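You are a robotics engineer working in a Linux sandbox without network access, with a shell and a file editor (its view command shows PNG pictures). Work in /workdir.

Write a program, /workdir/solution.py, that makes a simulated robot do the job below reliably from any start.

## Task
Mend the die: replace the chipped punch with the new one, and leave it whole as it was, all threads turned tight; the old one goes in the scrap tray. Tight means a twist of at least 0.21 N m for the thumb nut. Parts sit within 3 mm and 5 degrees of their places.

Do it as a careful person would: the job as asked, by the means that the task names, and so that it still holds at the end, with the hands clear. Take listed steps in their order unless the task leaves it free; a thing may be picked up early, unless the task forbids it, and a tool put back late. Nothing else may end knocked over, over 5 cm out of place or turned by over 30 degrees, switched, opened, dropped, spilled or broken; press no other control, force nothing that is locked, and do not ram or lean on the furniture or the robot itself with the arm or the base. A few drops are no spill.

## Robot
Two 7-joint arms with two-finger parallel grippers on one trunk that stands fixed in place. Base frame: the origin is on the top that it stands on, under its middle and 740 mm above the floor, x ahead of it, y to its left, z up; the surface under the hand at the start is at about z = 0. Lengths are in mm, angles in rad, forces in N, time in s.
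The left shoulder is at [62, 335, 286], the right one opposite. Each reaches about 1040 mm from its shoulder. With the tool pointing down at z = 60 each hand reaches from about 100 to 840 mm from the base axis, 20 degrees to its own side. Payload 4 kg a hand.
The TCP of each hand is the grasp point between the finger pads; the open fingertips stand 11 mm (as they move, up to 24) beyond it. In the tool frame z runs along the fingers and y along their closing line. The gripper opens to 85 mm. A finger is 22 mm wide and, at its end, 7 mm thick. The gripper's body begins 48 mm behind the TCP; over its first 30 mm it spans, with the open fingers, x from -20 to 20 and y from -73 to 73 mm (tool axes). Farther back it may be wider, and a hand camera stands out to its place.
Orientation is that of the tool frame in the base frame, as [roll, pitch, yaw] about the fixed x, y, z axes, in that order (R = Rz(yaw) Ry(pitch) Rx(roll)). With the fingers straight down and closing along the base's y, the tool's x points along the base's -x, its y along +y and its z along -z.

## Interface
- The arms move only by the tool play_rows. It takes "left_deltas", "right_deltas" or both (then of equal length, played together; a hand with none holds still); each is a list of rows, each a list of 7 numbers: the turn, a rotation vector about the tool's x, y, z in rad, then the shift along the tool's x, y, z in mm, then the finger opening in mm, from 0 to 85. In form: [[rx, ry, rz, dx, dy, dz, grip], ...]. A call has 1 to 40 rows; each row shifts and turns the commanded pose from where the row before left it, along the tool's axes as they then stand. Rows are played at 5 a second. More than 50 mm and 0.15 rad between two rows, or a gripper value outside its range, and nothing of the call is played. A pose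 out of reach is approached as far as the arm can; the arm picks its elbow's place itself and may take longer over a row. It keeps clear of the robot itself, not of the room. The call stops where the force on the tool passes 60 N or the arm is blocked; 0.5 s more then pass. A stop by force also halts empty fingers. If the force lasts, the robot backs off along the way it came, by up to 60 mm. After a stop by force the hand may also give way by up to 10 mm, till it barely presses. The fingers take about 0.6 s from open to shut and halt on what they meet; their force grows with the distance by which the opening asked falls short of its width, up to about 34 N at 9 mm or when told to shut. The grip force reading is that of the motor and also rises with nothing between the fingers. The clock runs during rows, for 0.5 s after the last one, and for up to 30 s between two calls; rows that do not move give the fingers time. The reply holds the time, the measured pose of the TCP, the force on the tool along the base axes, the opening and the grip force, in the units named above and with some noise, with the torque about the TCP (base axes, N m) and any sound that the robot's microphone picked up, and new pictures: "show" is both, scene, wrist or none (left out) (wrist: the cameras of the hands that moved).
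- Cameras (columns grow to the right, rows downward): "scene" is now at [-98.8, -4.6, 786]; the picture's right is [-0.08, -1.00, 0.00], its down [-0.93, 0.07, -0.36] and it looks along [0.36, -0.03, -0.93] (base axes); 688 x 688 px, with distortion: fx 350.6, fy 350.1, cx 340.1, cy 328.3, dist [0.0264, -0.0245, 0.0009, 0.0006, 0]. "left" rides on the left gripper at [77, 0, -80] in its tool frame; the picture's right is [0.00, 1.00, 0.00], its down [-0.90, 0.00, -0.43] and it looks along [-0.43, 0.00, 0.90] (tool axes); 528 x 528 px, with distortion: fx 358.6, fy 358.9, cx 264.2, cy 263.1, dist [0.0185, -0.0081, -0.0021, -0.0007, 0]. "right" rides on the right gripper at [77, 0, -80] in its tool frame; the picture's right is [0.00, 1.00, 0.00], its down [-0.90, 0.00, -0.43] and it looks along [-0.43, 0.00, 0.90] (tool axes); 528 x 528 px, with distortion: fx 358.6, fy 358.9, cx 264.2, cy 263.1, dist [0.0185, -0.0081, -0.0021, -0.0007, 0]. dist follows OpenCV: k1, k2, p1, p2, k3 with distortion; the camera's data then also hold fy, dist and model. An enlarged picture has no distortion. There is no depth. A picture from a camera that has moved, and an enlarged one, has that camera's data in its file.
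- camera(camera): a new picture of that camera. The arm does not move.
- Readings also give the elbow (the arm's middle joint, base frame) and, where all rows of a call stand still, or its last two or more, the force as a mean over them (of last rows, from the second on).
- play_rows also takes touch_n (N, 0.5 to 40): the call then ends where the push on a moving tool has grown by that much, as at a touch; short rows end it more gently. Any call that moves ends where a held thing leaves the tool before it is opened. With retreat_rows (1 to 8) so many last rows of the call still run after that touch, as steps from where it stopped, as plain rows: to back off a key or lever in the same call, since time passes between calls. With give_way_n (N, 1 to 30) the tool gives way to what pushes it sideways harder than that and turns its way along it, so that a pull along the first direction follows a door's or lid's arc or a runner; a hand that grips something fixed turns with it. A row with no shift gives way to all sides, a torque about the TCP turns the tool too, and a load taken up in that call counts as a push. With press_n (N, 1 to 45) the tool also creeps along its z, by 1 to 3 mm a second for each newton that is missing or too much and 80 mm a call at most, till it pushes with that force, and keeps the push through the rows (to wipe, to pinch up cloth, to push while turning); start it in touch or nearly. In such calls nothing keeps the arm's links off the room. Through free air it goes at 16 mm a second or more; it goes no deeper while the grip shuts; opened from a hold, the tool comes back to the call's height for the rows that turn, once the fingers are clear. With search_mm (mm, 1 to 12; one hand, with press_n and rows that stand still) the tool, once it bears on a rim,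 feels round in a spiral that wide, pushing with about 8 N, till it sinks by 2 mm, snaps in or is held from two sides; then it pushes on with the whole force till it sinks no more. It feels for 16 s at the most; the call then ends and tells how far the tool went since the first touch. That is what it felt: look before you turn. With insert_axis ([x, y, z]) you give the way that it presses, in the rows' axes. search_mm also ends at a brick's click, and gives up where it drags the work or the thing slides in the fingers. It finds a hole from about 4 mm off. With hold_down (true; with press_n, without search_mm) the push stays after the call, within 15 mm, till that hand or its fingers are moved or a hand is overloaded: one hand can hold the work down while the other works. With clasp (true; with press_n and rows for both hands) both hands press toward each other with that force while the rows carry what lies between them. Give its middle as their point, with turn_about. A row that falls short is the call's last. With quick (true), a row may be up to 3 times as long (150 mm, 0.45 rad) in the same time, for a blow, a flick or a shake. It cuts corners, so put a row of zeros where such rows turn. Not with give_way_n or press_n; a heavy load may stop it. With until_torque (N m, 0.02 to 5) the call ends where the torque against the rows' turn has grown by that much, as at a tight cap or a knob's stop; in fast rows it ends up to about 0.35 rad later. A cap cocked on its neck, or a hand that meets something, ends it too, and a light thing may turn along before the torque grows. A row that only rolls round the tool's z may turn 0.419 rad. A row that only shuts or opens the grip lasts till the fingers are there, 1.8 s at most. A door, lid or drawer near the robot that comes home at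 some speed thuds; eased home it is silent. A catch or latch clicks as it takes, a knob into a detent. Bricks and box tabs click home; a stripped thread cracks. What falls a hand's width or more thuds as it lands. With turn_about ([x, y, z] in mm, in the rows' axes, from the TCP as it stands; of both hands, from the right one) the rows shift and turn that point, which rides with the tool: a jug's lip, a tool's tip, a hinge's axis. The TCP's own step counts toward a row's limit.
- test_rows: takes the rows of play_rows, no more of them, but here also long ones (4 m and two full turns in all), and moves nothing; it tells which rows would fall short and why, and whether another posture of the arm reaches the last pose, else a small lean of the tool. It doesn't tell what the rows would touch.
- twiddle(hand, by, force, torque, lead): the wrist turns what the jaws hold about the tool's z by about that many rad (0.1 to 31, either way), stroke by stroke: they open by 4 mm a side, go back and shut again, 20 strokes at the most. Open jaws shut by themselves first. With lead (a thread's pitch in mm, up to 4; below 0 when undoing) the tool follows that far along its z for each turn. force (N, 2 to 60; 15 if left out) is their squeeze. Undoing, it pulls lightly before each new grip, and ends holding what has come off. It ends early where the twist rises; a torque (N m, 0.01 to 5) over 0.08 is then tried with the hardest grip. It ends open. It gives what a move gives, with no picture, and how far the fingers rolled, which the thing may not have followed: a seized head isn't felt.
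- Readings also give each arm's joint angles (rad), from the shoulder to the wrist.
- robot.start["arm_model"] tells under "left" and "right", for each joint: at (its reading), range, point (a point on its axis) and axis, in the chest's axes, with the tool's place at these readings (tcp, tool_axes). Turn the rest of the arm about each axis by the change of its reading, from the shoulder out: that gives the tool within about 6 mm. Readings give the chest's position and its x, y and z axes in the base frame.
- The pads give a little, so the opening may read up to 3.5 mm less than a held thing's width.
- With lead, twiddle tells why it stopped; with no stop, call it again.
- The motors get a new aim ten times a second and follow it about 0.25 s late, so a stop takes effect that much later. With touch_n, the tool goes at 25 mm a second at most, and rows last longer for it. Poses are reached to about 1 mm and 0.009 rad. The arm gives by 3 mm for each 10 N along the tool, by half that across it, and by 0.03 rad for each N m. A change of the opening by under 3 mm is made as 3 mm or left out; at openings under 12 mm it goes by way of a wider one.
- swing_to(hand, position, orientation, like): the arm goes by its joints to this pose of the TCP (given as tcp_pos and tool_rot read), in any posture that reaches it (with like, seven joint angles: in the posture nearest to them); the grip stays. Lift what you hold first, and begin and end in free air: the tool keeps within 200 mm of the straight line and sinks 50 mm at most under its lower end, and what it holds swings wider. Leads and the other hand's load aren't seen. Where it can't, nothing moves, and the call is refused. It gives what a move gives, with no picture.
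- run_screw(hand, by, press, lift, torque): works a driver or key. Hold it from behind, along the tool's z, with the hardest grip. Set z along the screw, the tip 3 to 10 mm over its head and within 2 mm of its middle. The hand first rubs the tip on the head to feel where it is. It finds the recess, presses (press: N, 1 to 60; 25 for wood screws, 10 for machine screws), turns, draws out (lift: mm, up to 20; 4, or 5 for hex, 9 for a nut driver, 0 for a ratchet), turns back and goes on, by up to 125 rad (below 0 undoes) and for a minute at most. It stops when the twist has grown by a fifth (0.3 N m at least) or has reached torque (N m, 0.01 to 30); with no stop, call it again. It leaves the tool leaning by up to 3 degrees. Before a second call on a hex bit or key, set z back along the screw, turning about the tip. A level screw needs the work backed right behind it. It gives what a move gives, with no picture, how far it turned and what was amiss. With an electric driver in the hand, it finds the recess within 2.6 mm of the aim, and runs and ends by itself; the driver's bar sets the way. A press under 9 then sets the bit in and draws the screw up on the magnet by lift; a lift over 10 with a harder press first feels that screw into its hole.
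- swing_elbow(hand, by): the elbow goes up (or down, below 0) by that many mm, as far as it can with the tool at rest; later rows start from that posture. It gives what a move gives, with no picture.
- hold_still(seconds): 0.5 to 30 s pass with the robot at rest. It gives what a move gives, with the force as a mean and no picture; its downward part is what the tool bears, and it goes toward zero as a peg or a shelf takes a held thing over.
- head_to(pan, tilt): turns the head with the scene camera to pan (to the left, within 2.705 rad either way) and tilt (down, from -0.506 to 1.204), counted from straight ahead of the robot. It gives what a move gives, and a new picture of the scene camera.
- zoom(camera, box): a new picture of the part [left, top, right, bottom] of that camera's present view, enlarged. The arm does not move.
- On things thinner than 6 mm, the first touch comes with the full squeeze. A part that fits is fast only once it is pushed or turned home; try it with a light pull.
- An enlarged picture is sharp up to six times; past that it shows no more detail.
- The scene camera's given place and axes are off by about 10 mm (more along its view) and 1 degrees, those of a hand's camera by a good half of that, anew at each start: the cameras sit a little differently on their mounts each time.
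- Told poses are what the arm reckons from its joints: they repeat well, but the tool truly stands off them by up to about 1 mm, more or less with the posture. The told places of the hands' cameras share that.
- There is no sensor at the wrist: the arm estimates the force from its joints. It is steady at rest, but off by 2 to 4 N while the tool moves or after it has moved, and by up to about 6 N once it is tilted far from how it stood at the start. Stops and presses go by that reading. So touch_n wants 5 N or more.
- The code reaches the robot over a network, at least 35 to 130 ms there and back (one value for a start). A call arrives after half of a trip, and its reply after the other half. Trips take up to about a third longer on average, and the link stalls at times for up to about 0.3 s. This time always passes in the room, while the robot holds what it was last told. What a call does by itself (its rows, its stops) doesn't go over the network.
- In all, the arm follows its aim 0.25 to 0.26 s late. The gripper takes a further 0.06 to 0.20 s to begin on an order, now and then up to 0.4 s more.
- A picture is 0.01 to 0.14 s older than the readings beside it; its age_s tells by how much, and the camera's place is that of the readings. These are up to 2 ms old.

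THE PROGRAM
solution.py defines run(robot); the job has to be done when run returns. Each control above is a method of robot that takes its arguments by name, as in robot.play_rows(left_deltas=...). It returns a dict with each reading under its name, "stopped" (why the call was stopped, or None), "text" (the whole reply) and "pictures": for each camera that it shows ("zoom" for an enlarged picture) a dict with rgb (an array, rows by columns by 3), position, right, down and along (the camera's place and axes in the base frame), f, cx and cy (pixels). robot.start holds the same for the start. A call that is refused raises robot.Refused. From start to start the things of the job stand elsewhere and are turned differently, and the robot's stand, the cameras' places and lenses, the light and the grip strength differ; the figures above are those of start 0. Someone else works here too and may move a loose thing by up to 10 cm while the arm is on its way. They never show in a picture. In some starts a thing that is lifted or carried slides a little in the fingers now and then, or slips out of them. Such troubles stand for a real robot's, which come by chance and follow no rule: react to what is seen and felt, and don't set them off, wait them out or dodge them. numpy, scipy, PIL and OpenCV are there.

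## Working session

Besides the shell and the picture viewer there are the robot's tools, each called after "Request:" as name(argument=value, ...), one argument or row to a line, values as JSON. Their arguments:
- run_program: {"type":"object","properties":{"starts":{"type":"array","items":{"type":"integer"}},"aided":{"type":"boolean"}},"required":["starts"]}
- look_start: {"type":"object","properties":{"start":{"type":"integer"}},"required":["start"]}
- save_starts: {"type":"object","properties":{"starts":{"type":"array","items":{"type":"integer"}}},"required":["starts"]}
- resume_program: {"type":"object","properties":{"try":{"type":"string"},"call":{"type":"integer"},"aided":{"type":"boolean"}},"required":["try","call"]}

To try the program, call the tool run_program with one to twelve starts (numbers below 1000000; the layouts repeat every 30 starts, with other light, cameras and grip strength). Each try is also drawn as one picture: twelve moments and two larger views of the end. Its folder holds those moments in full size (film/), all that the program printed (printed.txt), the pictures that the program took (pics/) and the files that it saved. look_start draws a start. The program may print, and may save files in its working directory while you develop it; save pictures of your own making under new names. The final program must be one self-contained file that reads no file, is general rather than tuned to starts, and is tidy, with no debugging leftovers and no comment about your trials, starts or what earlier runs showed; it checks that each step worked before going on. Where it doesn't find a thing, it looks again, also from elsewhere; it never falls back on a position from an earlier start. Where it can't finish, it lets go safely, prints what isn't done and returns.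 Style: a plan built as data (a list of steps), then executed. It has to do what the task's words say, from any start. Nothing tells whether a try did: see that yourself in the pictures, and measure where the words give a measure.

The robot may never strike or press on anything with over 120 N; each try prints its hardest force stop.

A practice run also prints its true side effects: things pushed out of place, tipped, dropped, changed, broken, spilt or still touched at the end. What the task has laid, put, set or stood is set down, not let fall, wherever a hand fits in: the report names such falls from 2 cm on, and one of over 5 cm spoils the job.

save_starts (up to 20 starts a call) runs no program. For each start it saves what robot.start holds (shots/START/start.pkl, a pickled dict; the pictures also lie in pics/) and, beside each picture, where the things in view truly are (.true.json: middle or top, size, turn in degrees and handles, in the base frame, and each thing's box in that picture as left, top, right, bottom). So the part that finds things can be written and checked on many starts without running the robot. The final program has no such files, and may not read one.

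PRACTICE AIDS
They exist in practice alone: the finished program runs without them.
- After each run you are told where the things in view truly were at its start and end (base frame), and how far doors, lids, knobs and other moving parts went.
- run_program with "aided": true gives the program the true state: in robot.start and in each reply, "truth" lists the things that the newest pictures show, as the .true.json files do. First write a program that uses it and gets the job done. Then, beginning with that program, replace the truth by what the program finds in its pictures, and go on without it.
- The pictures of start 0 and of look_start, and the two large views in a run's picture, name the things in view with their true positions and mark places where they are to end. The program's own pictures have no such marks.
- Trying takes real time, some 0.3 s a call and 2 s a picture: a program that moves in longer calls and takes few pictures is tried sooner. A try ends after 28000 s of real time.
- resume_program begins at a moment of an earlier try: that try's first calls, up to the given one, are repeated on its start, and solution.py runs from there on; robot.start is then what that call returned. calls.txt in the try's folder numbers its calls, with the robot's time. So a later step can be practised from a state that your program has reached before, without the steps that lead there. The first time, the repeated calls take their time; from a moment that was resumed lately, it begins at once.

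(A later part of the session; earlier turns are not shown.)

Request:
run_program(
  starts=[44,49,37,38,42,56,48,55,33,35,36,39],
  aided=true,
)

```text
start 44: the program ran to its end; ended at 451 s after 266 calls; force stops 0; side effects: none; picture: runs/016_start44/film.png
truly, at the start (base frame, mm): die base middle [21.0, -149.0, 57.0], turned 98.0 degrees; punch plate middle [21.0, -149.0, 65.0], turned 98.0 degrees; punch middle [-14.0, 156.0, 6.0], turned -55.0 degrees; backing plate middle [21.0, -149.0, 79.0], turned 98.0 degrees; shank plate middle [21.0, -149.0, 106.0], turned 98.0 degrees; thumb nut middle [29.0, -200.0, 105.0], turned 98.0 degrees; thumb nut middle [14.0, -97.0, 105.0], turned 98.0 degrees; scrap tray top [185.0, -70.0, 4.0], turned -96.0 degrees
truly, at the end (base frame, mm): die base middle [22.0, -149.0, 57.0], turned 98.0 degrees; punch plate middle [22.0, -149.0, 65.0], turned 98.0 degrees; punch middle [-14.0, 156.0, 6.0], turned -55.0 degrees; backing plate middle [22.0, -149.0, 79.0], turned 98.0 degrees; shank plate middle [22.0, -149.0, 106.0], turned 98.0 degrees; thumb nut middle [29.0, -200.0, 105.0], turned 98.0 degrees; thumb nut middle [140.0, -200.0, 8.0], turned 17.0 degrees; scrap tray top [185.0, -70.0, 4.0], turned -96.0 degrees
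[0 t0] look round
[12 t26] take stock of the bench
[36 t74] find the scrap tray
[36 t74] find the new punch
[57 t106] unscrew the first nut
[159 t294] unscrew the second nut
[190 t351]   neither hand gets at the second nut
[201 t371]   neither hand gets at the second nut
[207 t378]   neither hand gets at the second nut
[214 t388]   neither hand gets at the second nut
[220 t395]   neither hand gets at the second nut
[226 t402]   neither hand gets at the second nut
[232 t409]   neither hand gets at the second nut
[239 t419]   neither hand gets at the second nut
[245 t426]   neither hand gets at the second nut
[251 t433]   neither hand gets at the second nut
[257 t440]   neither hand gets at the second nut
[264 t450]   neither hand gets at the second nut
[266 t451] Not done: unscrew the second nut; lift off the shank plate; lift off the backing plate; put the chipped punch in the scrap tray; put in the new punch; put back the backing plate; put back the shank plate; screw the first nut on tight; screw the second nut on tight; take the hands away.

start 49: the program ran to its end; ended at 1547 s after 936 calls; force stops 0; side effects: none; picture: runs/016_start49/film.png
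truly, at the start (base frame, mm): die base middle [149.0, -222.0, 57.0], turned -47.0 degrees; die spring middle [185.0, -260.0, 40.0], turned -47.0 degrees; punch plate middle [149.0, -222.0, 65.0], turned -47.0 degrees; punch middle [397.0, -436.0, 22.0], turned 76.0 degrees; backing plate middle [149.0, -222.0, 79.0], turned -47.0 degrees; shank plate middle [149.0, -222.0, 106.0], turned -47.0 degrees; thumb nut middle [113.0, -184.0, 105.0], turned -47.0 degrees; thumb nut middle [185.0, -260.0, 105.0], turned -47.0 degrees; scrap tray top [252.0, -383.0, 4.0], turned 31.0 degrees; leaflet middle [302.0, -18.0, 133.0], turned -40.0 degrees; scrap tray middle [252.0, -383.0, 13.0], turned 31.0 degrees
truly, at the end (base frame, mm): die base middle [150.0, -220.0, 57.0], turned -46.0 degrees; die spring middle [186.0, -257.0, 40.0], turned -46.0 degrees; punch plate middle [150.0, -220.0, 65.0], turned -46.0 degrees; backing plate middle [151.0, -220.0, 79.0], turned -46.0 degrees; shank plate middle [150.0, -220.0, 106.0], turned -46.0 degrees; thumb nut middle [114.0, -183.0, 105.0], turned -41.0 degrees; thumb nut middle [186.0, -257.0, 105.0], turned -123.0 degrees; chipped punch middle [253.0, -385.0, 26.0], turned 93.0 degrees; scrap tray top [252.0, -383.0, 4.0], turned 31.0 degrees; leaflet middle [302.0, -18.0, 133.0], turned -40.0 degrees
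[0 t0] look round
[9 t26] take stock of the bench
[33 t75] find the scrap tray
[33 t75] find the new punch
[50 t100] unscrew the first nut
[192 t351] unscrew the second nut
[326 t587] lift off the shank plate
[360 t638] lift off the backing plate
[393 t688] put the chipped punch in the scrap tray
[427 t750] put in the new punch
[454 t793] put back the backing plate
[492 t855] put back the shank plate
[531 t911] screw the first nut on tight
[734 t1227] screw the second nut on tight
[933 t1540] take the hands away
[936 t1547] The die is mended.

start 37: the program ran to its end; ended at 1721 s after 1084 calls; force stops 0; side effects: none; picture: runs/016_start37/film.png
truly, at the start (base frame, mm): die base middle [219.0, -276.0, 57.0], turned -4.0 degrees; punch plate middle [219.0, -276.0, 65.0], turned -4.0 degrees; backing plate middle [219.0, -276.0, 79.0], turned -4.0 degrees; shank plate middle [219.0, -276.0, 106.0], turned -4.0 degrees; thumb nut middle [168.0, -272.0, 105.0], turned -4.0 degrees; thumb nut middle [271.0, -280.0, 105.0], turned -4.0 degrees; scrap tray top [341.0, -588.0, 4.0], turned -43.0 degrees; leaflet middle [508.0, -89.0, 133.0], turned -62.0 degrees; scrap tray middle [341.0, -588.0, 13.0], turned -43.0 degrees
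truly, at the end (base frame, mm): die base middle [220.0, -275.0, 57.0], turned -5.0 degrees; die spring middle [168.0, -270.0, 40.0], turned -5.0 degrees; die spring middle [271.0, -279.0, 40.0], turned -5.0 degrees; punch plate middle [220.0, -274.0, 65.0], turned -5.0 degrees; backing plate middle [219.0, -275.0, 79.0], turned -5.0 degrees; shank plate middle [220.0, -275.0, 106.0], turned -5.0 degrees; thumb nut middle [168.0, -270.0, 105.0], turned -40.0 degrees; thumb nut middle [271.0, -279.0, 105.0], turned 37.0 degrees; chipped punch middle [343.0, -589.0, 26.0], turned -44.0 degrees; scrap tray top [341.0, -588.0, 4.0], turned -43.0 degrees
[0 t0] look round
[9 t23] take stock of the bench
[34 t79] find the scrap tray
[34 t79] find the new punch
[57 t120] unscrew the first nut
[257 t409] unscrew the second nut
[348 t597] lift off the shank plate
[382 t646] lift off the backing plate
[418 t702] put the chipped punch in the scrap tray
[477 t794] put in the new punch
[507 t837] put back the backing plate
[520 t857]   the backing plate has moved
[553 t912] put back the shank plate
[588 t963] screw the first nut on tight
[874 t1359] screw the second nut on tight
[1079 t1710] take the hands away
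[1084 t1721] The die is mended.

start 38: the program ran to its end; ended at 1411 s after 849 calls; force stops 0; side effects: none; picture: runs/016_start38/film.png
truly, at the start (base frame, mm): die base middle [212.0, 5.0, 57.0], turned -108.0 degrees; punch plate middle [212.0, 5.0, 65.0], turned -108.0 degrees; punch middle [230.0, -176.0, 22.0], turned 70.0 degrees; backing plate middle [212.0, 5.0, 79.0], turned -108.0 degrees; shank plate middle [212.0, 5.0, 106.0], turned -108.0 degrees; thumb nut middle [229.0, 54.0, 105.0], turned -108.0 degrees; thumb nut middle [196.0, -45.0, 105.0], turned -108.0 degrees; scrap tray top [63.0, -135.0, 4.0], turned 103.0 degrees; leaflet middle [493.0, -80.0, 133.0], turned -104.0 degrees
truly, at the end (base frame, mm): die base middle [213.0, 5.0, 57.0], turned -108.0 degrees; die spring middle [196.0, -44.0, 40.0], turned -109.0 degrees; punch plate middle [213.0, 5.0, 65.0], turned -108.0 degrees; backing plate middle [213.0, 5.0, 79.0], turned -108.0 degrees; shank plate middle [213.0, 5.0, 106.0], turned -109.0 degrees; thumb nut middle [229.0, 54.0, 105.0], turned -39.0 degrees; thumb nut middle [196.0, -44.0, 105.0], turned -2.0 degrees; chipped punch middle [64.0, -139.0, 26.0], turned -107.0 degrees; scrap tray top [63.0, -135.0, 4.0], turned 103.0 degrees
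[0 t0] look round
[13 t28] take stock of the bench
[38 t75] find the scrap tray
[38 t75] find the new punch
[57 t98] unscrew the first nut
[151 t276] unscrew the second nut
[239 t448] lift off the shank plate
[275 t493] lift off the backing plate
[334 t581] put the chipped punch in the scrap tray
[374 t641] put in the new punch
[402 t678] put back the backing plate
[444 t740] put back the shank plate
[477 t786] screw the first nut on tight
[485 t796]   the first nut is not where it was
[692 t1138] screw the second nut on tight
[844 t1400] take the hands away
[849 t1411] The die is mended.

start 42: the program ran to its end; ended at 1352 s after 808 calls; force stops 0; side effects: none; picture: runs/016_start42/film.png
truly, at the start (base frame, mm): die base middle [326.0, -227.0, 57.0], turned -67.0 degrees; die spring middle [305.0, -179.0, 40.0], turned -67.0 degrees; die spring middle [347.0, -275.0, 40.0], turned -67.0 degrees; punch plate middle [326.0, -227.0, 65.0], turned -67.0 degrees; punch middle [171.0, -267.0, 22.0], turned -69.0 degrees; backing plate middle [326.0, -227.0, 79.0], turned -67.0 degrees; shank plate middle [326.0, -227.0, 106.0], turned -67.0 degrees; thumb nut middle [305.0, -179.0, 105.0], turned -67.0 degrees; thumb nut middle [347.0, -275.0, 105.0], turned -67.0 degrees; scrap tray top [390.0, -540.0, 4.0], turned -31.0 degrees; leaflet middle [367.0, 23.0, 133.0], turned -46.0 degrees; scrap tray middle [390.0, -540.0, 13.0], turned -31.0 degrees
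truly, at the end (base frame, mm): die base middle [326.0, -226.0, 57.0], turned -67.0 degrees; die spring middle [305.0, -179.0, 40.0], turned -67.0 degrees; die spring middle [346.0, -274.0, 40.0], turned -67.0 degrees; punch plate middle [326.0, -227.0, 65.0], turned -67.0 degrees; backing plate middle [326.0, -227.0, 79.0], turned -67.0 degrees; shank plate middle [326.0, -226.0, 106.0], turned -67.0 degrees; thumb nut middle [305.0, -178.0, 105.0], turned 10.0 degrees; thumb nut middle [346.0, -274.0, 105.0], turned 63.0 degrees; chipped punch middle [394.0, -543.0, 26.0], turned -61.0 degrees; scrap tray top [390.0, -540.0, 4.0], turned -31.0 degrees; leaflet middle [367.0, 23.0, 133.0], turned -46.0 degrees
[0 t0] look round
[10 t24] take stock of the bench
[33 t66] find the scrap tray
[33 t66] find the new punch
[52 t89] unscrew the first nut
[152 t275] unscrew the second nut
[256 t466] lift off the shank plate
[289 t512] lift off the backing plate
[342 t594] put the chipped punch in the scrap tray
[379 t646] put in the new punch
[412 t692] put back the backing plate
[450 t743] put back the shank plate
[501 t815] screw the first nut on tight
[648 t1062] screw the second nut on tight
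[805 t1343] take the hands away
[808 t1352] The die is mended.

start 56: the program ran to its end; ended at 1648 s after 1058 calls; force stops 0; side effects: none; picture: runs/016_start56/film.png
truly, at the start (base frame, mm): die base middle [163.0, -246.0, 57.0], turned -44.0 degrees; die spring middle [200.0, -282.0, 40.0], turned -44.0 degrees; punch plate middle [163.0, -246.0, 65.0], turned -44.0 degrees; punch middle [350.0, -353.0, 22.0], turned 49.0 degrees; backing plate middle [163.0, -246.0, 79.0], turned -44.0 degrees; shank plate middle [163.0, -246.0, 106.0], turned -44.0 degrees; thumb nut middle [126.0, -210.0, 105.0], turned -44.0 degrees; thumb nut middle [200.0, -282.0, 105.0], turned -44.0 degrees; scrap tray top [277.0, -462.0, 4.0], turned -39.0 degrees; leaflet middle [334.0, -14.0, 133.0], turned -62.0 degrees; scrap tray middle [277.0, -462.0, 13.0], turned -39.0 degrees
truly, at the end (base frame, mm): die base middle [164.0, -247.0, 57.0], turned -44.0 degrees; die spring middle [127.0, -211.0, 40.0], turned -44.0 degrees; punch plate middle [164.0, -248.0, 65.0], turned -44.0 degrees; punch middle [164.0, -248.0, 62.0], turned -147.0 degrees; backing plate middle [164.0, -247.0, 79.0], turned -44.0 degrees; shank plate middle [164.0, -248.0, 106.0], turned -44.0 degrees; thumb nut middle [126.0, -211.0, 105.0], turned 6.0 degrees; thumb nut middle [201.0, -284.0, 105.0], turned -35.0 degrees; chipped punch middle [277.0, -462.0, 26.0], turned -38.0 degrees; scrap tray top [277.0, -462.0, 4.0], turned -39.0 degrees; leaflet middle [334.0, -14.0, 133.0], turned -62.0 degrees
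[0 t0] look round
[9 t25] take stock of the bench
[31 t70] find the scrap tray
[31 t70] find the new punch
[47 t93] unscrew the first nut
[199 t332] unscrew the second nut
[322 t555] lift off the shank plate
[356 t603] lift off the backing plate
[394 t656] put the chipped punch in the scrap tray
[449 t743] put in the new punch
[485 t806] put back the backing plate
[546 t893] put back the shank plate
[585 t950] screw the first nut on tight
[830 t1297] screw the second nut on tight
[1055 t1639] take the hands away
[1058 t1648] The die is mended.

start 48: the program ran to its end; ended at 2510 s after 1496 calls; force stops 3, the hardest at 60 N; side effects: sd head on the floor; picture: runs/016_start48/film.png
truly, at the start (base frame, mm): die base middle [151.0, -51.0, 57.0], turned 124.0 degrees; punch plate middle [151.0, -51.0, 65.0], turned 124.0 degrees; punch middle [49.0, -206.0, 22.0], turned 138.0 degrees; backing plate middle [151.0, -51.0, 79.0], turned 124.0 degrees; shank plate middle [151.0, -51.0, 106.0], turned 124.0 degrees; thumb nut middle [180.0, -94.0, 105.0], turned 124.0 degrees; thumb nut middle [122.0, -8.0, 105.0], turned 124.0 degrees; scrap tray top [203.0, 188.0, 4.0], turned 66.0 degrees; scrap tray middle [203.0, 188.0, 13.0], turned 66.0 degrees
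truly, at the end (base frame, mm): die base middle [151.0, -51.0, 57.0], turned 123.0 degrees; die spring middle [180.0, -94.0, 40.0], turned 123.0 degrees; punch plate middle [151.0, -51.0, 65.0], turned 123.0 degrees; backing plate middle [151.0, -51.0, 79.0], turned 124.0 degrees; thumb nut middle [180.0, -94.0, 105.0], turned -138.0 degrees; thumb nut middle [122.0, -7.0, 105.0], turned 135.0 degrees; chipped punch middle [204.0, 190.0, 26.0], turned 96.0 degrees; scrap tray top [203.0, 188.0, 4.0], turned 66.0 degrees
[0 t0] look round
[11 t25] take stock of the bench
[34 t73] find the scrap tray
[34 t73] find the new punch
[72 t134] unscrew the first nut
[162 t312] unscrew the second nut
[261 t497] lift off the shank plate
[301 t558] lift off the backing plate
[337 t605] put the chipped punch in the scrap tray
[380 t672] put in the new punch
[420 t740] put back the backing plate
[427 t751]   the backing plate is not where it was
[478 t857]   the backing plate cannot be put there as it is held
[532 t945] put back the shank plate
[556 t974]   the die is not where it was
[585 t1018]   the shank plate has slipped out of the fingers
[715 t1252]   the right arm was stopped: stopped (right hand): the force on the tool passed its limit at 60 N (the readings are from after the stop); the commanded pose is now the measured one
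[856 t1514]   the right arm was stopped: stopped (right hand): the force on the tool passed its limit at 60 N (the readings are from after the stop); the commanded pose is now the measured one
[988 t1755]   the right arm was stopped: stopped (right hand): the force on the tool passed its limit at 60 N (the readings are from after the stop); the commanded pose is now the measured one
[1002 t1774] screw the first nut on tight
[1085 t1862]   the first nut does not go down
[1276 t2156] screw the second nut on tight
[1490 t2497] take the hands away
[1496 t2510] The die is mended.

start 55: the program ran to its end; ended at 1563 s after 960 calls; force stops 0; side effects: none; picture: runs/016_start55/film.png
truly, at the start (base frame, mm): die base middle [181.0, -169.0, 57.0], turned 69.0 degrees; punch plate middle [181.0, -169.0, 65.0], turned 69.0 degrees; punch middle [109.0, -25.0, 22.0], turned -57.0 degrees; backing plate middle [181.0, -169.0, 79.0], turned 69.0 degrees; shank plate middle [181.0, -169.0, 106.0], turned 69.0 degrees; thumb nut middle [163.0, -217.0, 105.0], turned 69.0 degrees; thumb nut middle [200.0, -120.0, 105.0], turned 69.0 degrees; scrap tray top [144.0, 96.0, 4.0], turned 111.0 degrees
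truly, at the end (base frame, mm): die base middle [182.0, -169.0, 57.0], turned 69.0 degrees; die spring middle [164.0, -217.0, 40.0], turned 69.0 degrees; punch plate middle [183.0, -169.0, 65.0], turned 69.0 degrees; backing plate middle [183.0, -169.0, 79.0], turned 69.0 degrees; shank plate middle [183.0, -169.0, 106.0], turned 69.0 degrees; thumb nut middle [164.0, -217.0, 105.0], turned -121.0 degrees; thumb nut middle [201.0, -120.0, 105.0], turned 155.0 degrees; chipped punch middle [153.0, 82.0, 26.0], turned -129.0 degrees; scrap tray top [144.0, 96.0, 4.0], turned 111.0 degrees
[0 t0] look round
[11 t26] take stock of the bench
[36 t74] find the scrap tray
[36 t74] find the new punch
[55 t99] unscrew the first nut
[179 t316] unscrew the second nut
[269 t501] lift off the shank plate
[304 t549] lift off the backing plate
[338 t598] put the chipped punch in the scrap tray
[369 t648] put in the new punch
[398 t694] put back the backing plate
[430 t741] put back the shank plate
[487 t824] screw the first nut on tight
[761 t1226] screw the second nut on tight
[956 t1554] take the hands away
[960 t1563] The die is mended.

start 33: the program ran to its end; ended at 663 s after 388 calls; force stops 0; side effects: sd punch is still touched; picture: runs/016_start33/film.png
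truly, at the start (base frame, mm): die base middle [179.0, -96.0, 57.0], turned -38.0 degrees; punch plate middle [179.0, -96.0, 65.0], turned -38.0 degrees; punch middle [201.0, -396.0, 22.0], turned -140.0 degrees; backing plate middle [179.0, -96.0, 79.0], turned -38.0 degrees; shank plate middle [179.0, -96.0, 106.0], turned -38.0 degrees; thumb nut middle [138.0, -64.0, 105.0], turned -38.0 degrees; thumb nut middle [220.0, -128.0, 105.0], turned -38.0 degrees; scrap tray top [407.0, -435.0, 4.0], turned -78.0 degrees; leaflet middle [372.0, 45.0, 133.0], turned -57.0 degrees; scrap tray middle [407.0, -435.0, 13.0], turned -78.0 degrees
truly, at the end (base frame, mm): die base middle [179.0, -96.0, 57.0], turned -38.0 degrees; punch plate middle [179.0, -96.0, 65.0], turned -38.0 degrees; pilot pin middle [162.0, -82.0, 62.0], turned -38.0 degrees; pilot pin middle [196.0, -109.0, 62.0], turned -38.0 degrees; punch middle [313.0, 125.0, 350.0], turned -91.0 degrees; backing plate middle [21.0, -161.0, 9.0], turned -105.0 degrees; shank plate middle [240.0, -242.0, 18.0], turned -135.0 degrees; thumb nut middle [161.0, -201.0, 8.0], turned 53.0 degrees; thumb nut middle [100.0, -162.0, 8.0], turned -5.0 degrees; chipped punch middle [409.0, -435.0, 26.0], turned -138.0 degrees; scrap tray top [407.0, -435.0, 4.0], turned -78.0 degrees; leaflet middle [372.0, 45.0, 133.0], turned -57.0 degrees
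[0 t0] look round
[10 t25] take stock of the bench
[29 t67] find the scrap tray
[29 t67] find the new punch
[46 t87] unscrew the first nut
[140 t270] unscrew the second nut
[232 t449] lift off the shank plate
[267 t498] lift off the backing plate
[299 t544] put the chipped punch in the scrap tray
[351 t623] put in the new punch
[371 t651]   it is not clear how the new punch lies in the fingers
[373 t656]   it is not clear how the new punch lies in the fingers
[374 t656]   it is not clear how the new punch lies in the fingers
[375 t656]   it is not clear how the new punch lies in the fingers
[376 t656]   it is not clear how the new punch lies in the fingers
[377 t656]   it is not clear how the new punch lies in the fingers
[378 t656]   it is not clear how the new punch lies in the fingers
[379 t656]   it is not clear how the new punch lies in the fingers
[380 t656]   it is not clear how the new punch lies in the fingers
[381 t656]   it is not clear how the new punch lies in the fingers
[382 t656]   it is not clear how the new punch lies in the fingers
[383 t656]   it is not clear how the new punch lies in the fingers
[384 t656]   it is not clear how the new punch lies in the fingers
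[385 t656]   it is not clear how the new punch lies in the fingers
[388 t662] Not done: put in the new punch; put back the backing plate; put back the shank plate; screw the first nut on tight; screw the second nut on tight; take the hands away.

start 35: the program ran to its end; ended at 1480 s after 927 calls; force stops 0; side effects: none; picture: runs/016_start35/film.png
truly, at the start (base frame, mm): die base middle [190.0, 197.0, 57.0], turned -65.0 degrees; punch plate middle [190.0, 197.0, 65.0], turned -65.0 degrees; punch middle [149.0, -24.0, 22.0], turned 157.0 degrees; backing plate middle [190.0, 197.0, 79.0], turned -65.0 degrees; shank plate middle [190.0, 197.0, 106.0], turned -65.0 degrees; thumb nut middle [168.0, 245.0, 105.0], turned -65.0 degrees; thumb nut middle [212.0, 150.0, 105.0], turned -65.0 degrees; scrap tray top [35.0, -167.0, 4.0], turned -100.0 degrees; leaflet middle [463.0, 223.0, 133.0], turned -77.0 degrees
truly, at the end (base frame, mm): die base middle [190.0, 197.0, 57.0], turned -65.0 degrees; punch plate middle [190.0, 197.0, 65.0], turned -65.0 degrees; backing plate middle [190.0, 197.0, 79.0], turned -65.0 degrees; shank plate middle [190.0, 197.0, 106.0], turned -65.0 degrees; thumb nut middle [168.0, 245.0, 105.0], turned -32.0 degrees; thumb nut middle [212.0, 150.0, 105.0], turned 160.0 degrees; chipped punch middle [33.0, -165.0, 26.0], turned 109.0 degrees; scrap tray top [35.0, -167.0, 4.0], turned -100.0 degrees
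[0 t0] look round
[12 t25] take stock of the bench
[39 t76] find the scrap tray
[39 t76] find the new punch
[58 t104] unscrew the first nut
[211 t344] unscrew the second nut
[305 t525] lift off the shank plate
[341 t570] lift off the backing plate
[380 t620] put the chipped punch in the scrap tray
[412 t674] put in the new punch
[442 t718] put back the backing plate
[474 t758] put back the shank plate
[484 t773]   the shank plate has moved
[521 t837] screw the first nut on tight
[747 t1171] screw the second nut on tight
[921 t1467] take the hands away
[927 t1480] The die is mended.

start 36: the program ran to its end; ended at 1492 s after 881 calls; force stops 0; side effects: none; picture: runs/016_start36/film.png
truly, at the start (base frame, mm): die base middle [153.0, 3.0, 57.0], turned -131.0 degrees; punch plate middle [153.0, 3.0, 65.0], turned -131.0 degrees; punch middle [163.0, -212.0, 22.0], turned 81.0 degrees; backing plate middle [153.0, 3.0, 79.0], turned -131.0 degrees; shank plate middle [153.0, 3.0, 106.0], turned -131.0 degrees; thumb nut middle [187.0, 42.0, 105.0], turned -131.0 degrees; thumb nut middle [119.0, -36.0, 105.0], turned -131.0 degrees; scrap tray top [278.0, -211.0, 4.0], turned -96.0 degrees; leaflet middle [482.0, -206.0, 133.0], turned -89.0 degrees; scrap tray middle [278.0, -211.0, 13.0], turned -96.0 degrees
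truly, at the end (base frame, mm): die base middle [154.0, 3.0, 57.0], turned -132.0 degrees; die spring middle [188.0, 42.0, 40.0], turned -132.0 degrees; punch plate middle [154.0, 3.0, 65.0], turned -132.0 degrees; backing plate middle [154.0, 4.0, 79.0], turned -131.0 degrees; shank plate middle [154.0, 4.0, 106.0], turned -132.0 degrees; thumb nut middle [188.0, 42.0, 105.0], turned -34.0 degrees; thumb nut middle [119.0, -35.0, 105.0], turned -56.0 degrees; chipped punch middle [281.0, -214.0, 26.0], turned -66.0 degrees; scrap tray top [278.0, -211.0, 4.0], turned -96.0 degrees
[0 t0] look round
[13 t27] take stock of the bench
[39 t78] find the scrap tray
[39 t78] find the new punch
[58 t106] unscrew the first nut
[147 t280] unscrew the second nut
[239 t459] lift off the shank plate
[273 t504] lift off the backing plate
[328 t594] put the chipped punch in the scrap tray
[368 t657] put in the new punch
[398 t698] put back the backing plate
[440 t760] put back the shank plate
[493 t836] screw the first nut on tight
[710 t1189] screw the second nut on tight
[876 t1482] take the hands away
[881 t1492] The die is mended.

start 39: the program ran to its end; ended at 1460 s after 889 calls; force stops 0; side effects: none; picture: runs/016_start39/film.png
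truly, at the start (base frame, mm): die base middle [224.0, -207.0, 57.0], turned -27.0 degrees; die spring middle [271.0, -231.0, 40.0], turned -27.0 degrees; punch plate middle [224.0, -207.0, 65.0], turned -27.0 degrees; punch middle [145.0, -333.0, 22.0], turned 30.0 degrees; backing plate middle [224.0, -207.0, 79.0], turned -27.0 degrees; shank plate middle [224.0, -207.0, 106.0], turned -27.0 degrees; thumb nut middle [178.0, -183.0, 105.0], turned -27.0 degrees; thumb nut middle [271.0, -231.0, 105.0], turned -27.0 degrees; scrap tray top [509.0, -480.0, 4.0], turned -27.0 degrees; leaflet middle [329.0, -11.0, 133.0], turned -37.0 degrees; scrap tray middle [509.0, -480.0, 13.0], turned -27.0 degrees
truly, at the end (base frame, mm): die base middle [225.0, -207.0, 57.0], turned -27.0 degrees; die spring middle [179.0, -183.0, 40.0], turned -27.0 degrees; punch plate middle [225.0, -207.0, 65.0], turned -27.0 degrees; backing plate middle [225.0, -207.0, 79.0], turned -27.0 degrees; shank plate middle [225.0, -207.0, 106.0], turned -27.0 degrees; thumb nut middle [179.0, -183.0, 105.0], turned -146.0 degrees; thumb nut middle [271.0, -231.0, 105.0], turned 50.0 degrees; chipped punch middle [457.0, -490.0, 10.0], turned 105.0 degrees; scrap tray top [508.0, -480.0, 4.0], turned -27.0 degrees; leaflet middle [329.0, -11.0, 133.0], turned -37.0 degrees
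[0 t0] look round
[10 t24] take stock of the bench
[31 t68] find the scrap tray
[31 t68] find the new punch
[48 t88] unscrew the first nut
[145 t275] unscrew the second nut
[231 t447] lift off the shank plate
[265 t490] lift off the backing plate
[299 t540] put the chipped punch in the scrap tray
[352 t624]   the chipped punch has moved
[361 t638]   the chipped punch is not where it was
[395 t677] put in the new punch
[434 t731] put back the backing plate
[473 t788] put back the shank plate
[506 t832] screw the first nut on tight
[520 t854]   the fingers did not close on the first nut
[527 t863]   the first nut has moved
[544 t887]   it is not clear how the first nut lies in the fingers
[737 t1204] screw the second nut on tight
[886 t1453] take the hands away
[889 t1460] The die is mended.
```

```bash
cd /workdir; sed -n '/put back the backing plate/,/screw the first nut/p' runs/016_start48/log.txt | cut -c1-200 | awk 'NR<=20 || (NR>=112 && NR<=185)'
```

```text
## put back the backing plate
421 t741.6 R1571 play_rows [play<open<hover<take] l [152.0, -52.2, 142.7] rot [-3.13, 0.27, -0.99] F [-2.0, -0.3, -0.6] tz -0.06 gap 57.2 gf 0.2  
422 t745.9 R1574 swing_to [swing<travel<get_over<hover] l [0.3, -119.3, 169.6] rot [3.14, 0.0, -2.61] F [-0.8, -0.5, 0.4] tz -0.12 gap 57.2 gf 0.0  
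423 t745.9 R1574 test_rows [accepts<travel<get_over<hover] every row is in reach  
424 t745.9 R1575 zoom [view<locate<hover<take] left [142, 97, 380, 335]  
425 t751.4 R1579 play_rows [play<approach<straddle<take] l [-0.4, -119.8, 55.8] rot [-3.14, 0.0, -2.61] F [-1.6, -1.5, -0.3] tz -0.05 gap 57.2 gf 0.1  
426 t751.4 R1579 zoom [view<locate<straddle<take] left [64, 102, 456, 494]  
427 t751.4 R1580 zoom [view<locate<straddle<take] left [0, 0, 528, 528]  
##   the backing plate is not where it was
428 t757.9 R1585 play_rows [play<feel<recover] l [0.2, -120.1, 174.9] rot [-3.14, 0.0, -2.61] F [1.5, 1.0, -0.9] tz 0.03 gap 57.2 gf 0.1  
429 t761.8 R1587 swing_to [swing<travel<travel<look_at] l [0.3, -130.1, 204.9] rot [3.14, -0.0, -1.58] F [1.0, 0.7, 0.5] tz -0.09 gap 57.2 gf 0.0  
430 t761.8 R1587 test_rows [accepts<travel<travel<look_at] every row is in reach  
431 t761.8 R1588 zoom [view<sweep<searches<find] left [0, 0, 528, 528]  
432 t767.1 R1593 swing_to [swing<travel<travel<rest] l [276.2, -43.2, 250.1] rot [3.14, -0.0, -0.94] F [-1.3, -0.4, 1.2] tz -0.03 gap 57.2 gf 0.1  
433 t769.5 R1595 swing_to [swing<travel<travel<rest] l [425.0, 178.9, 292.1] rot [3.14, 0.0, -0.32] F [-1.9, -0.3, -0.3] tz -0.1 gap 57.2 gf 0.2  
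434 t772.0 R1596 swing_to [swing<travel<travel<rest] l [402.8, 421.4, 327.9] rot [3.14, -0.0, 0.32] F [-0.4, -1.6, -0.5] tz -0.01 gap 57.2 gf 0.0  
435 t774.4 R1598 swing_to [swing<travel<travel<rest] l [250.3, 576.0, 359.5] rot [3.14, -0.0, 0.94] F [-1.2, -0.9, 0.3] tz -0.06 gap 57.2 gf 0.0  
436 t777.2 R1599 swing_to [swing<travel<travel<rest] l [61.8, 595.1, 385.8] rot [-3.14, -0.0, 1.57] F [0.4, -1.0, 0.7] tz -0.04 gap 57.2 gf 0.1  
437 t777.2 R1600 test_rows [accepts<travel<travel<rest] every row is in reach  
438 t780.1 R1602 swing_to [swing<travel<travel<look_at] r [233.1, -507.0, 373.7] rot [3.13, 0.07, -0.73] F [1.0, 0.0, -1.5] tz 0.05 gap 27.2 gf 0.1  
529 t941.6 R1790 play_rows [play<feel<lower<put] l [150.4, -50.1, 97.5] rot [-3.13, 0.0, -0.99] F [0.6, -0.7, -2.0] tz -0.02 gap 44.0 gf 43.9 stopped in row 29 (left hand): the force on the tool chang
530 t942.8 R1793 play_rows [play<open<put<bring] l [150.4, -50.4, 97.6] rot [-3.13, 0.01, -0.99] F [-0.9, -1.0, 0.2] tz 0.04 gap 57.5 gf 0.1  
531 t944.6 R1794 play_rows [play<follow<move<put] l [150.6, -49.9, 142.8] rot [-3.13, 0.01, -0.99] F [-2.3, -0.8, 0.1] tz -0.17 gap 57.5 gf 0.0  
532 t944.6 R1795 zoom [view<locate<put<bring] left [85, 102, 442, 459]  
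## put back the shank plate
533 t945.7 R1796 play_rows [play<open<hover<take] l [150.5, -50.1, 142.6] rot [-3.13, 0.01, -0.99] F [-2.6, -0.7, 0.2] tz -0.2 gap 57.5 gf 0.1  
534 t946.7 R1796 play_rows [play<follow<move<travel] l [150.7, -49.7, 169.8] rot [-3.13, 0.01, -0.99] F [-0.9, -1.0, -0.5] tz -0.1 gap 57.5 gf 0.0  
535 t949.4 R1798 swing_to [swing<travel<get_over<hover] l [219.3, -221.1, 169.3] rot [3.14, 0.0, -1.56] F [-0.6, -0.5, -0.2] tz -0.11 gap 57.5 gf 0.1  
536 t949.4 R1798 test_rows [accepts<travel<get_over<hover] every row is in reach  
537 t949.4 R1799 zoom [view<locate<hover<take] left [145, 100, 375, 330]  
538 t955.2 R1802 play_rows [play<approach<straddle<take] l [220.1, -221.1, 48.7] rot [-3.14, 0.0, -1.56] F [-0.1, -0.4, 0.5] tz -0.09 gap 57.5 gf 0.0  
539 t955.2 R1803 zoom [view<locate<straddle<take] left [66, 104, 459, 497]  
540 t956.4 R1804 play_rows [play<follow<move<align] l [219.0, -221.2, 48.8] rot [3.14, 0.0, -1.56] F [-0.7, -0.8, 0.6] tz -0.03 gap 57.5 gf 0.0  
541 t957.4 R1805 play_rows [play<follow<move<align] l [219.8, -221.1, 47.4] rot [-3.14, 0.0, -1.56] F [-1.2, -0.7, 0.6] tz -0.02 gap 57.5 gf 0.0  
542 t958.4 R1805 play_rows [play<follow<move<align] l [219.9, -221.9, 48.8] rot [-3.14, 0.0, -1.56] F [-1.2, 0.0, 0.2] tz -0.03 gap 57.5 gf 0.1  
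543 t959.4 R1806 play_rows [play<follow<move<align] l [219.1, -221.5, 48.5] rot [3.14, 0.0, -1.55] F [-0.3, -1.1, 0.4] tz -0.08 gap 57.5 gf 0.0  
544 t961.8 R1807 play_rows [play<feel<straddle<take] l [219.1, -221.2, 24.3] rot [3.14, 0.0, -1.55] F [-0.7, -0.9, 0.7] tz -0.14 gap 57.5 gf 0.1  
545 t963.3 R1810 play_rows [play<shut<take<bring] l [218.9, -221.1, 24.3] rot [3.14, 0.0, -1.55] F [-0.3, -0.5, 1.5] tz -0.06 gap 44.0 gf 44.0  
546 t964.3 R1811 play_rows [play<shut<take<bring] l [218.8, -221.1, 24.3] rot [3.14, 0.0, -1.55] F [-1.8, -0.9, 1.6] tz -0.05 gap 44.0 gf 43.1  
547 t966.3 R1814 play_rows [play<feel<draw<take] l [218.9, -220.9, 28.3] rot [3.14, 0.0, -1.55] F [-1.1, 0.0, -4.5] tz 0.03 gap 44.0 gf 43.9  
548 t967.6 R1816 play_rows [play<feel<draw<take] l [219.0, -220.8, 40.2] rot [3.14, 0.0, -1.55] F [-2.7, -0.9, -6.0] tz -0.06 gap 44.0 gf 43.9  
549 t967.6 R1817 zoom [view<check_hold<put<bring] left [37, 85, 479, 527]  
550 t969.9 R1820 play_rows [play<follow<move<travel] l [220.1, -220.7, 169.6] rot [3.14, 0.0, -1.55] F [-0.5, -0.8, -4.3] tz -0.09 gap 44.0 gf 43.8  
551 t972.5 R1824 swing_to [swing<travel<get_over<put] l [150.5, -48.9, 170.9] rot [3.14, 0.0, -0.99] F [0.5, -1.7, -5.2] tz 0.01 gap 44.0 gf 43.7  
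552 t972.5 R1824 test_rows [accepts<travel<get_over<put] every row is in reach  
553 t974.2 R1826 swing_to [swing<travel<travel<look_below] l [210.6, -13.8, 171.0] rot [-3.14, -0.0, -1.04] F [-0.3, 0.7, -4.6] tz 0.07 gap 44.0 gf 43.1  
554 t974.2 R1826 test_rows [accepts<travel<travel<look_below] every row is in reach  
555 t974.2 R1827 zoom [view<locate<look_below<put] left [140, 23, 527, 410]  
556 t974.2 R1827 zoom [view<locate<look_below<put] left [0, 0, 528, 528]  
##   the die is not where it was
557 t977.1 R1832 swing_to [swing<travel<travel<look_at] l [152.4, -59.6, 204.9] rot [-3.14, 0.0, -1.31] F [-0.4, -0.2, -5.3] tz -0.08 gap 44.0 gf 44.3  
558 t977.1 R1832 test_rows [accepts<travel<travel<look_at] every row is in reach  
559 t977.1 R1832 zoom [view<sweep<searches<find] left [0, 0, 528, 528]  
560 t979.4 R1836 play_rows [play<follow<move<travel] l [152.3, -58.7, 209.9] rot [-3.14, 0.0, -1.31] F [-1.0, -1.4, -5.1] tz -0.06 gap 44.0 gf 44.2  
561 t982.0 R1839 swing_to [swing<travel<travel<rest] l [368.0, 114.6, 259.2] rot [-3.13, 0.0, -0.59] F [-1.4, -0.9, -4.5] tz -0.02 gap 44.0 gf 44.0  
562 t984.8 R1842 swing_to [swing<travel<travel<rest] l [402.0, 369.8, 305.0] rot [-3.13, 0.0, 0.13] F [0.7, 0.1, -6.7] tz 0.11 gap 44.0 gf 43.7  
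563 t987.4 R1846 swing_to [swing<travel<travel<rest] l [264.2, 559.4, 347.6] rot [-3.14, 0.0, 0.86] F [1.8, -0.9, -4.6] tz -0.08 gap 44.0 gf 43.3  
564 t990.8 R1850 swing_to [swing<travel<travel<rest] l [62.7, 595.2, 385.4] rot [-3.14, 0.0, 1.57] F [0.0, -0.2, -5.7] tz 0.07 gap 44.0 gf 43.6  
565 t990.8 R1850 test_rows [accepts<travel<travel<rest] every row is in reach  
566 t990.8 R1851 zoom [view<searches<find<bring] scene [451, 229, 658, 436]  
567 t990.8 R1852 zoom [view<searches<find<bring] scene [458, 310, 687, 539]  
568 t990.8 R1852 zoom [view<searches<find<bring] scene [431, 411, 687, 667]  
569 t990.8 R1853 zoom [view<searches<find<bring] scene [339, 230, 546, 437]  
570 t990.8 R1854 zoom [view<searches<find<bring] scene [341, 312, 570, 541]  
571 t990.8 R1855 zoom [view<searches<find<bring] scene [343, 413, 600, 670]  
572 t990.8 R1856 zoom [view<searches<find<bring] scene [228, 232, 436, 440]  
573 t990.8 R1856 zoom [view<searches<find<bring] scene [217, 313, 447, 543]  
574 t990.8 R1857 zoom [view<searches<find<bring] scene [205, 415, 462, 672]  
575 t990.8 R1858 zoom [view<searches<find<bring] scene [116, 233, 324, 441]  
576 t990.8 R1859 zoom [view<searches<find<bring] scene [94, 315, 324, 545]  
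577 t990.8 R1860 zoom [view<searches<find<bring] scene [66, 417, 324, 675]  
578 t1008.6 R1889 swing_to [swing<travel<travel<look_at] l [268.1, 558.9, 342.0] rot [-3.13, 0.0, 0.85] F [-2.8, -0.7, -3.3] tz -0.05 gap 44.0 gf 43.7  
579 t1010.9 R1892 swing_to [swing<travel<travel<look_at] l [355.3, 477.5, 319.2] rot [-3.14, 0.0, 0.48] F [1.0, 0.5, 1.8] tz -0.05 gap 0.0 gf 34.5 stopped (left hand): the held thing left the tool; th
580 t1013.5 R1895 swing_to [swing<travel<travel<look_at] l [415.4, 280.9, 278.1] rot [3.14, 0.0, -0.12] F [-1.3, 0.7, -0.5] tz -0.09 gap 0.0 gf 35.6  heard: thud
581 t1015.8 R1897 swing_to [swing<travel<travel<look_at] l [342.1, 73.8, 234.6] rot [3.14, 0.0, -0.72] F [-1.2, 0.0, 0.1] tz 0.11 gap 0.0 gf 35.5  
582 t1018.1 R1899 swing_to [swing<travel<travel<look_at] l [151.9, -58.8, 189.6] rot [3.14, 0.0, -1.31] F [0.3, -0.3, 0.2] tz 0.11 gap 0.0 gf 35.2  
583 t1018.1 R1899 test_rows [accepts<travel<travel<look_at] every row is in reach  
584 t1018.1 R1899 zoom [view<locate<inspect<verify] left [71, 30, 452, 411]  
585 t1018.1 R1901 zoom [view<inspect<verify<find] left [0, 0, 528, 528]  
##   the shank plate has slipped out of the fingers
586 t1020.0 R1902 play_rows [play<open<recover] l [152.7, -58.6, 189.6] rot [3.14, 0.0, -1.31] F [0.4, -0.3, 0.1] tz 0.11 gap 56.8 gf 0.1  
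587 t1021.1 R1903 swing_to [swing<travel<travel<look_at] l [154.0, -68.3, 204.5] rot [3.14, 0.0, -1.31] F [0.6, 0.7, 0.8] tz 0.13 gap 56.8 gf 0.2  
588 t1021.1 R1903 test_rows [accepts<travel<travel<look_at] every row is in reach  
589 t1021.1 R1903 zoom [view<sweep<searches<find] left [0, 0, 528, 528]  
590 t1023.9 R1906 play_rows [play<follow<move<travel] l [154.0, -68.2, 210.5] rot [3.14, 0.0, -1.31] F [-1.3, 0.4, 1.7] tz 0.02 gap 56.8 gf 0.1  
591 t1026.5 R1908 swing_to [swing<travel<travel<rest] l [372.6, 111.0, 259.3] rot [3.14, 0.0, -0.59] F [-1.8, -0.6, 0.1] tz -0.03 gap 56.8 gf 0.0  
592 t1029.1 R1909 swing_to [swing<travel<travel<rest] l [406.0, 370.2, 305.6] rot [-3.14, -0.0, 0.13] F [-1.0, -0.1, 1.0] tz -0.03 gap 56.8 gf 0.1  
593 t1031.7 R1911 swing_to [swing<travel<travel<rest] l [266.1, 560.1, 347.9] rot [3.14, -0.0, 0.85] F [-2.3, -0.8, -0.1] tz 0.0 gap 56.8 gf 0.0  
594 t1034.8 R1913 swing_to [swing<travel<travel<rest] l [61.6, 594.7, 386.1] rot [3.14, -0.0, 1.57] F [-0.2, 0.2, -0.4] tz -0.02 gap 56.8 gf 0.1  
595 t1034.8 R1913 test_rows [accepts<travel<travel<rest] every row is in reach  
596 t1034.8 R1914 zoom [view<searches<find<bring] scene [451, 229, 658, 436]  
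597 t1034.8 R1914 zoom [view<searches<find<bring] scene [458, 310, 687, 539]  
598 t1034.8 R1915 zoom [view<searches<find<bring] scene [431, 411, 687, 667]  
599 t1034.8 R1916 zoom [view<searches<find<bring] scene [339, 230, 546, 437]  
```

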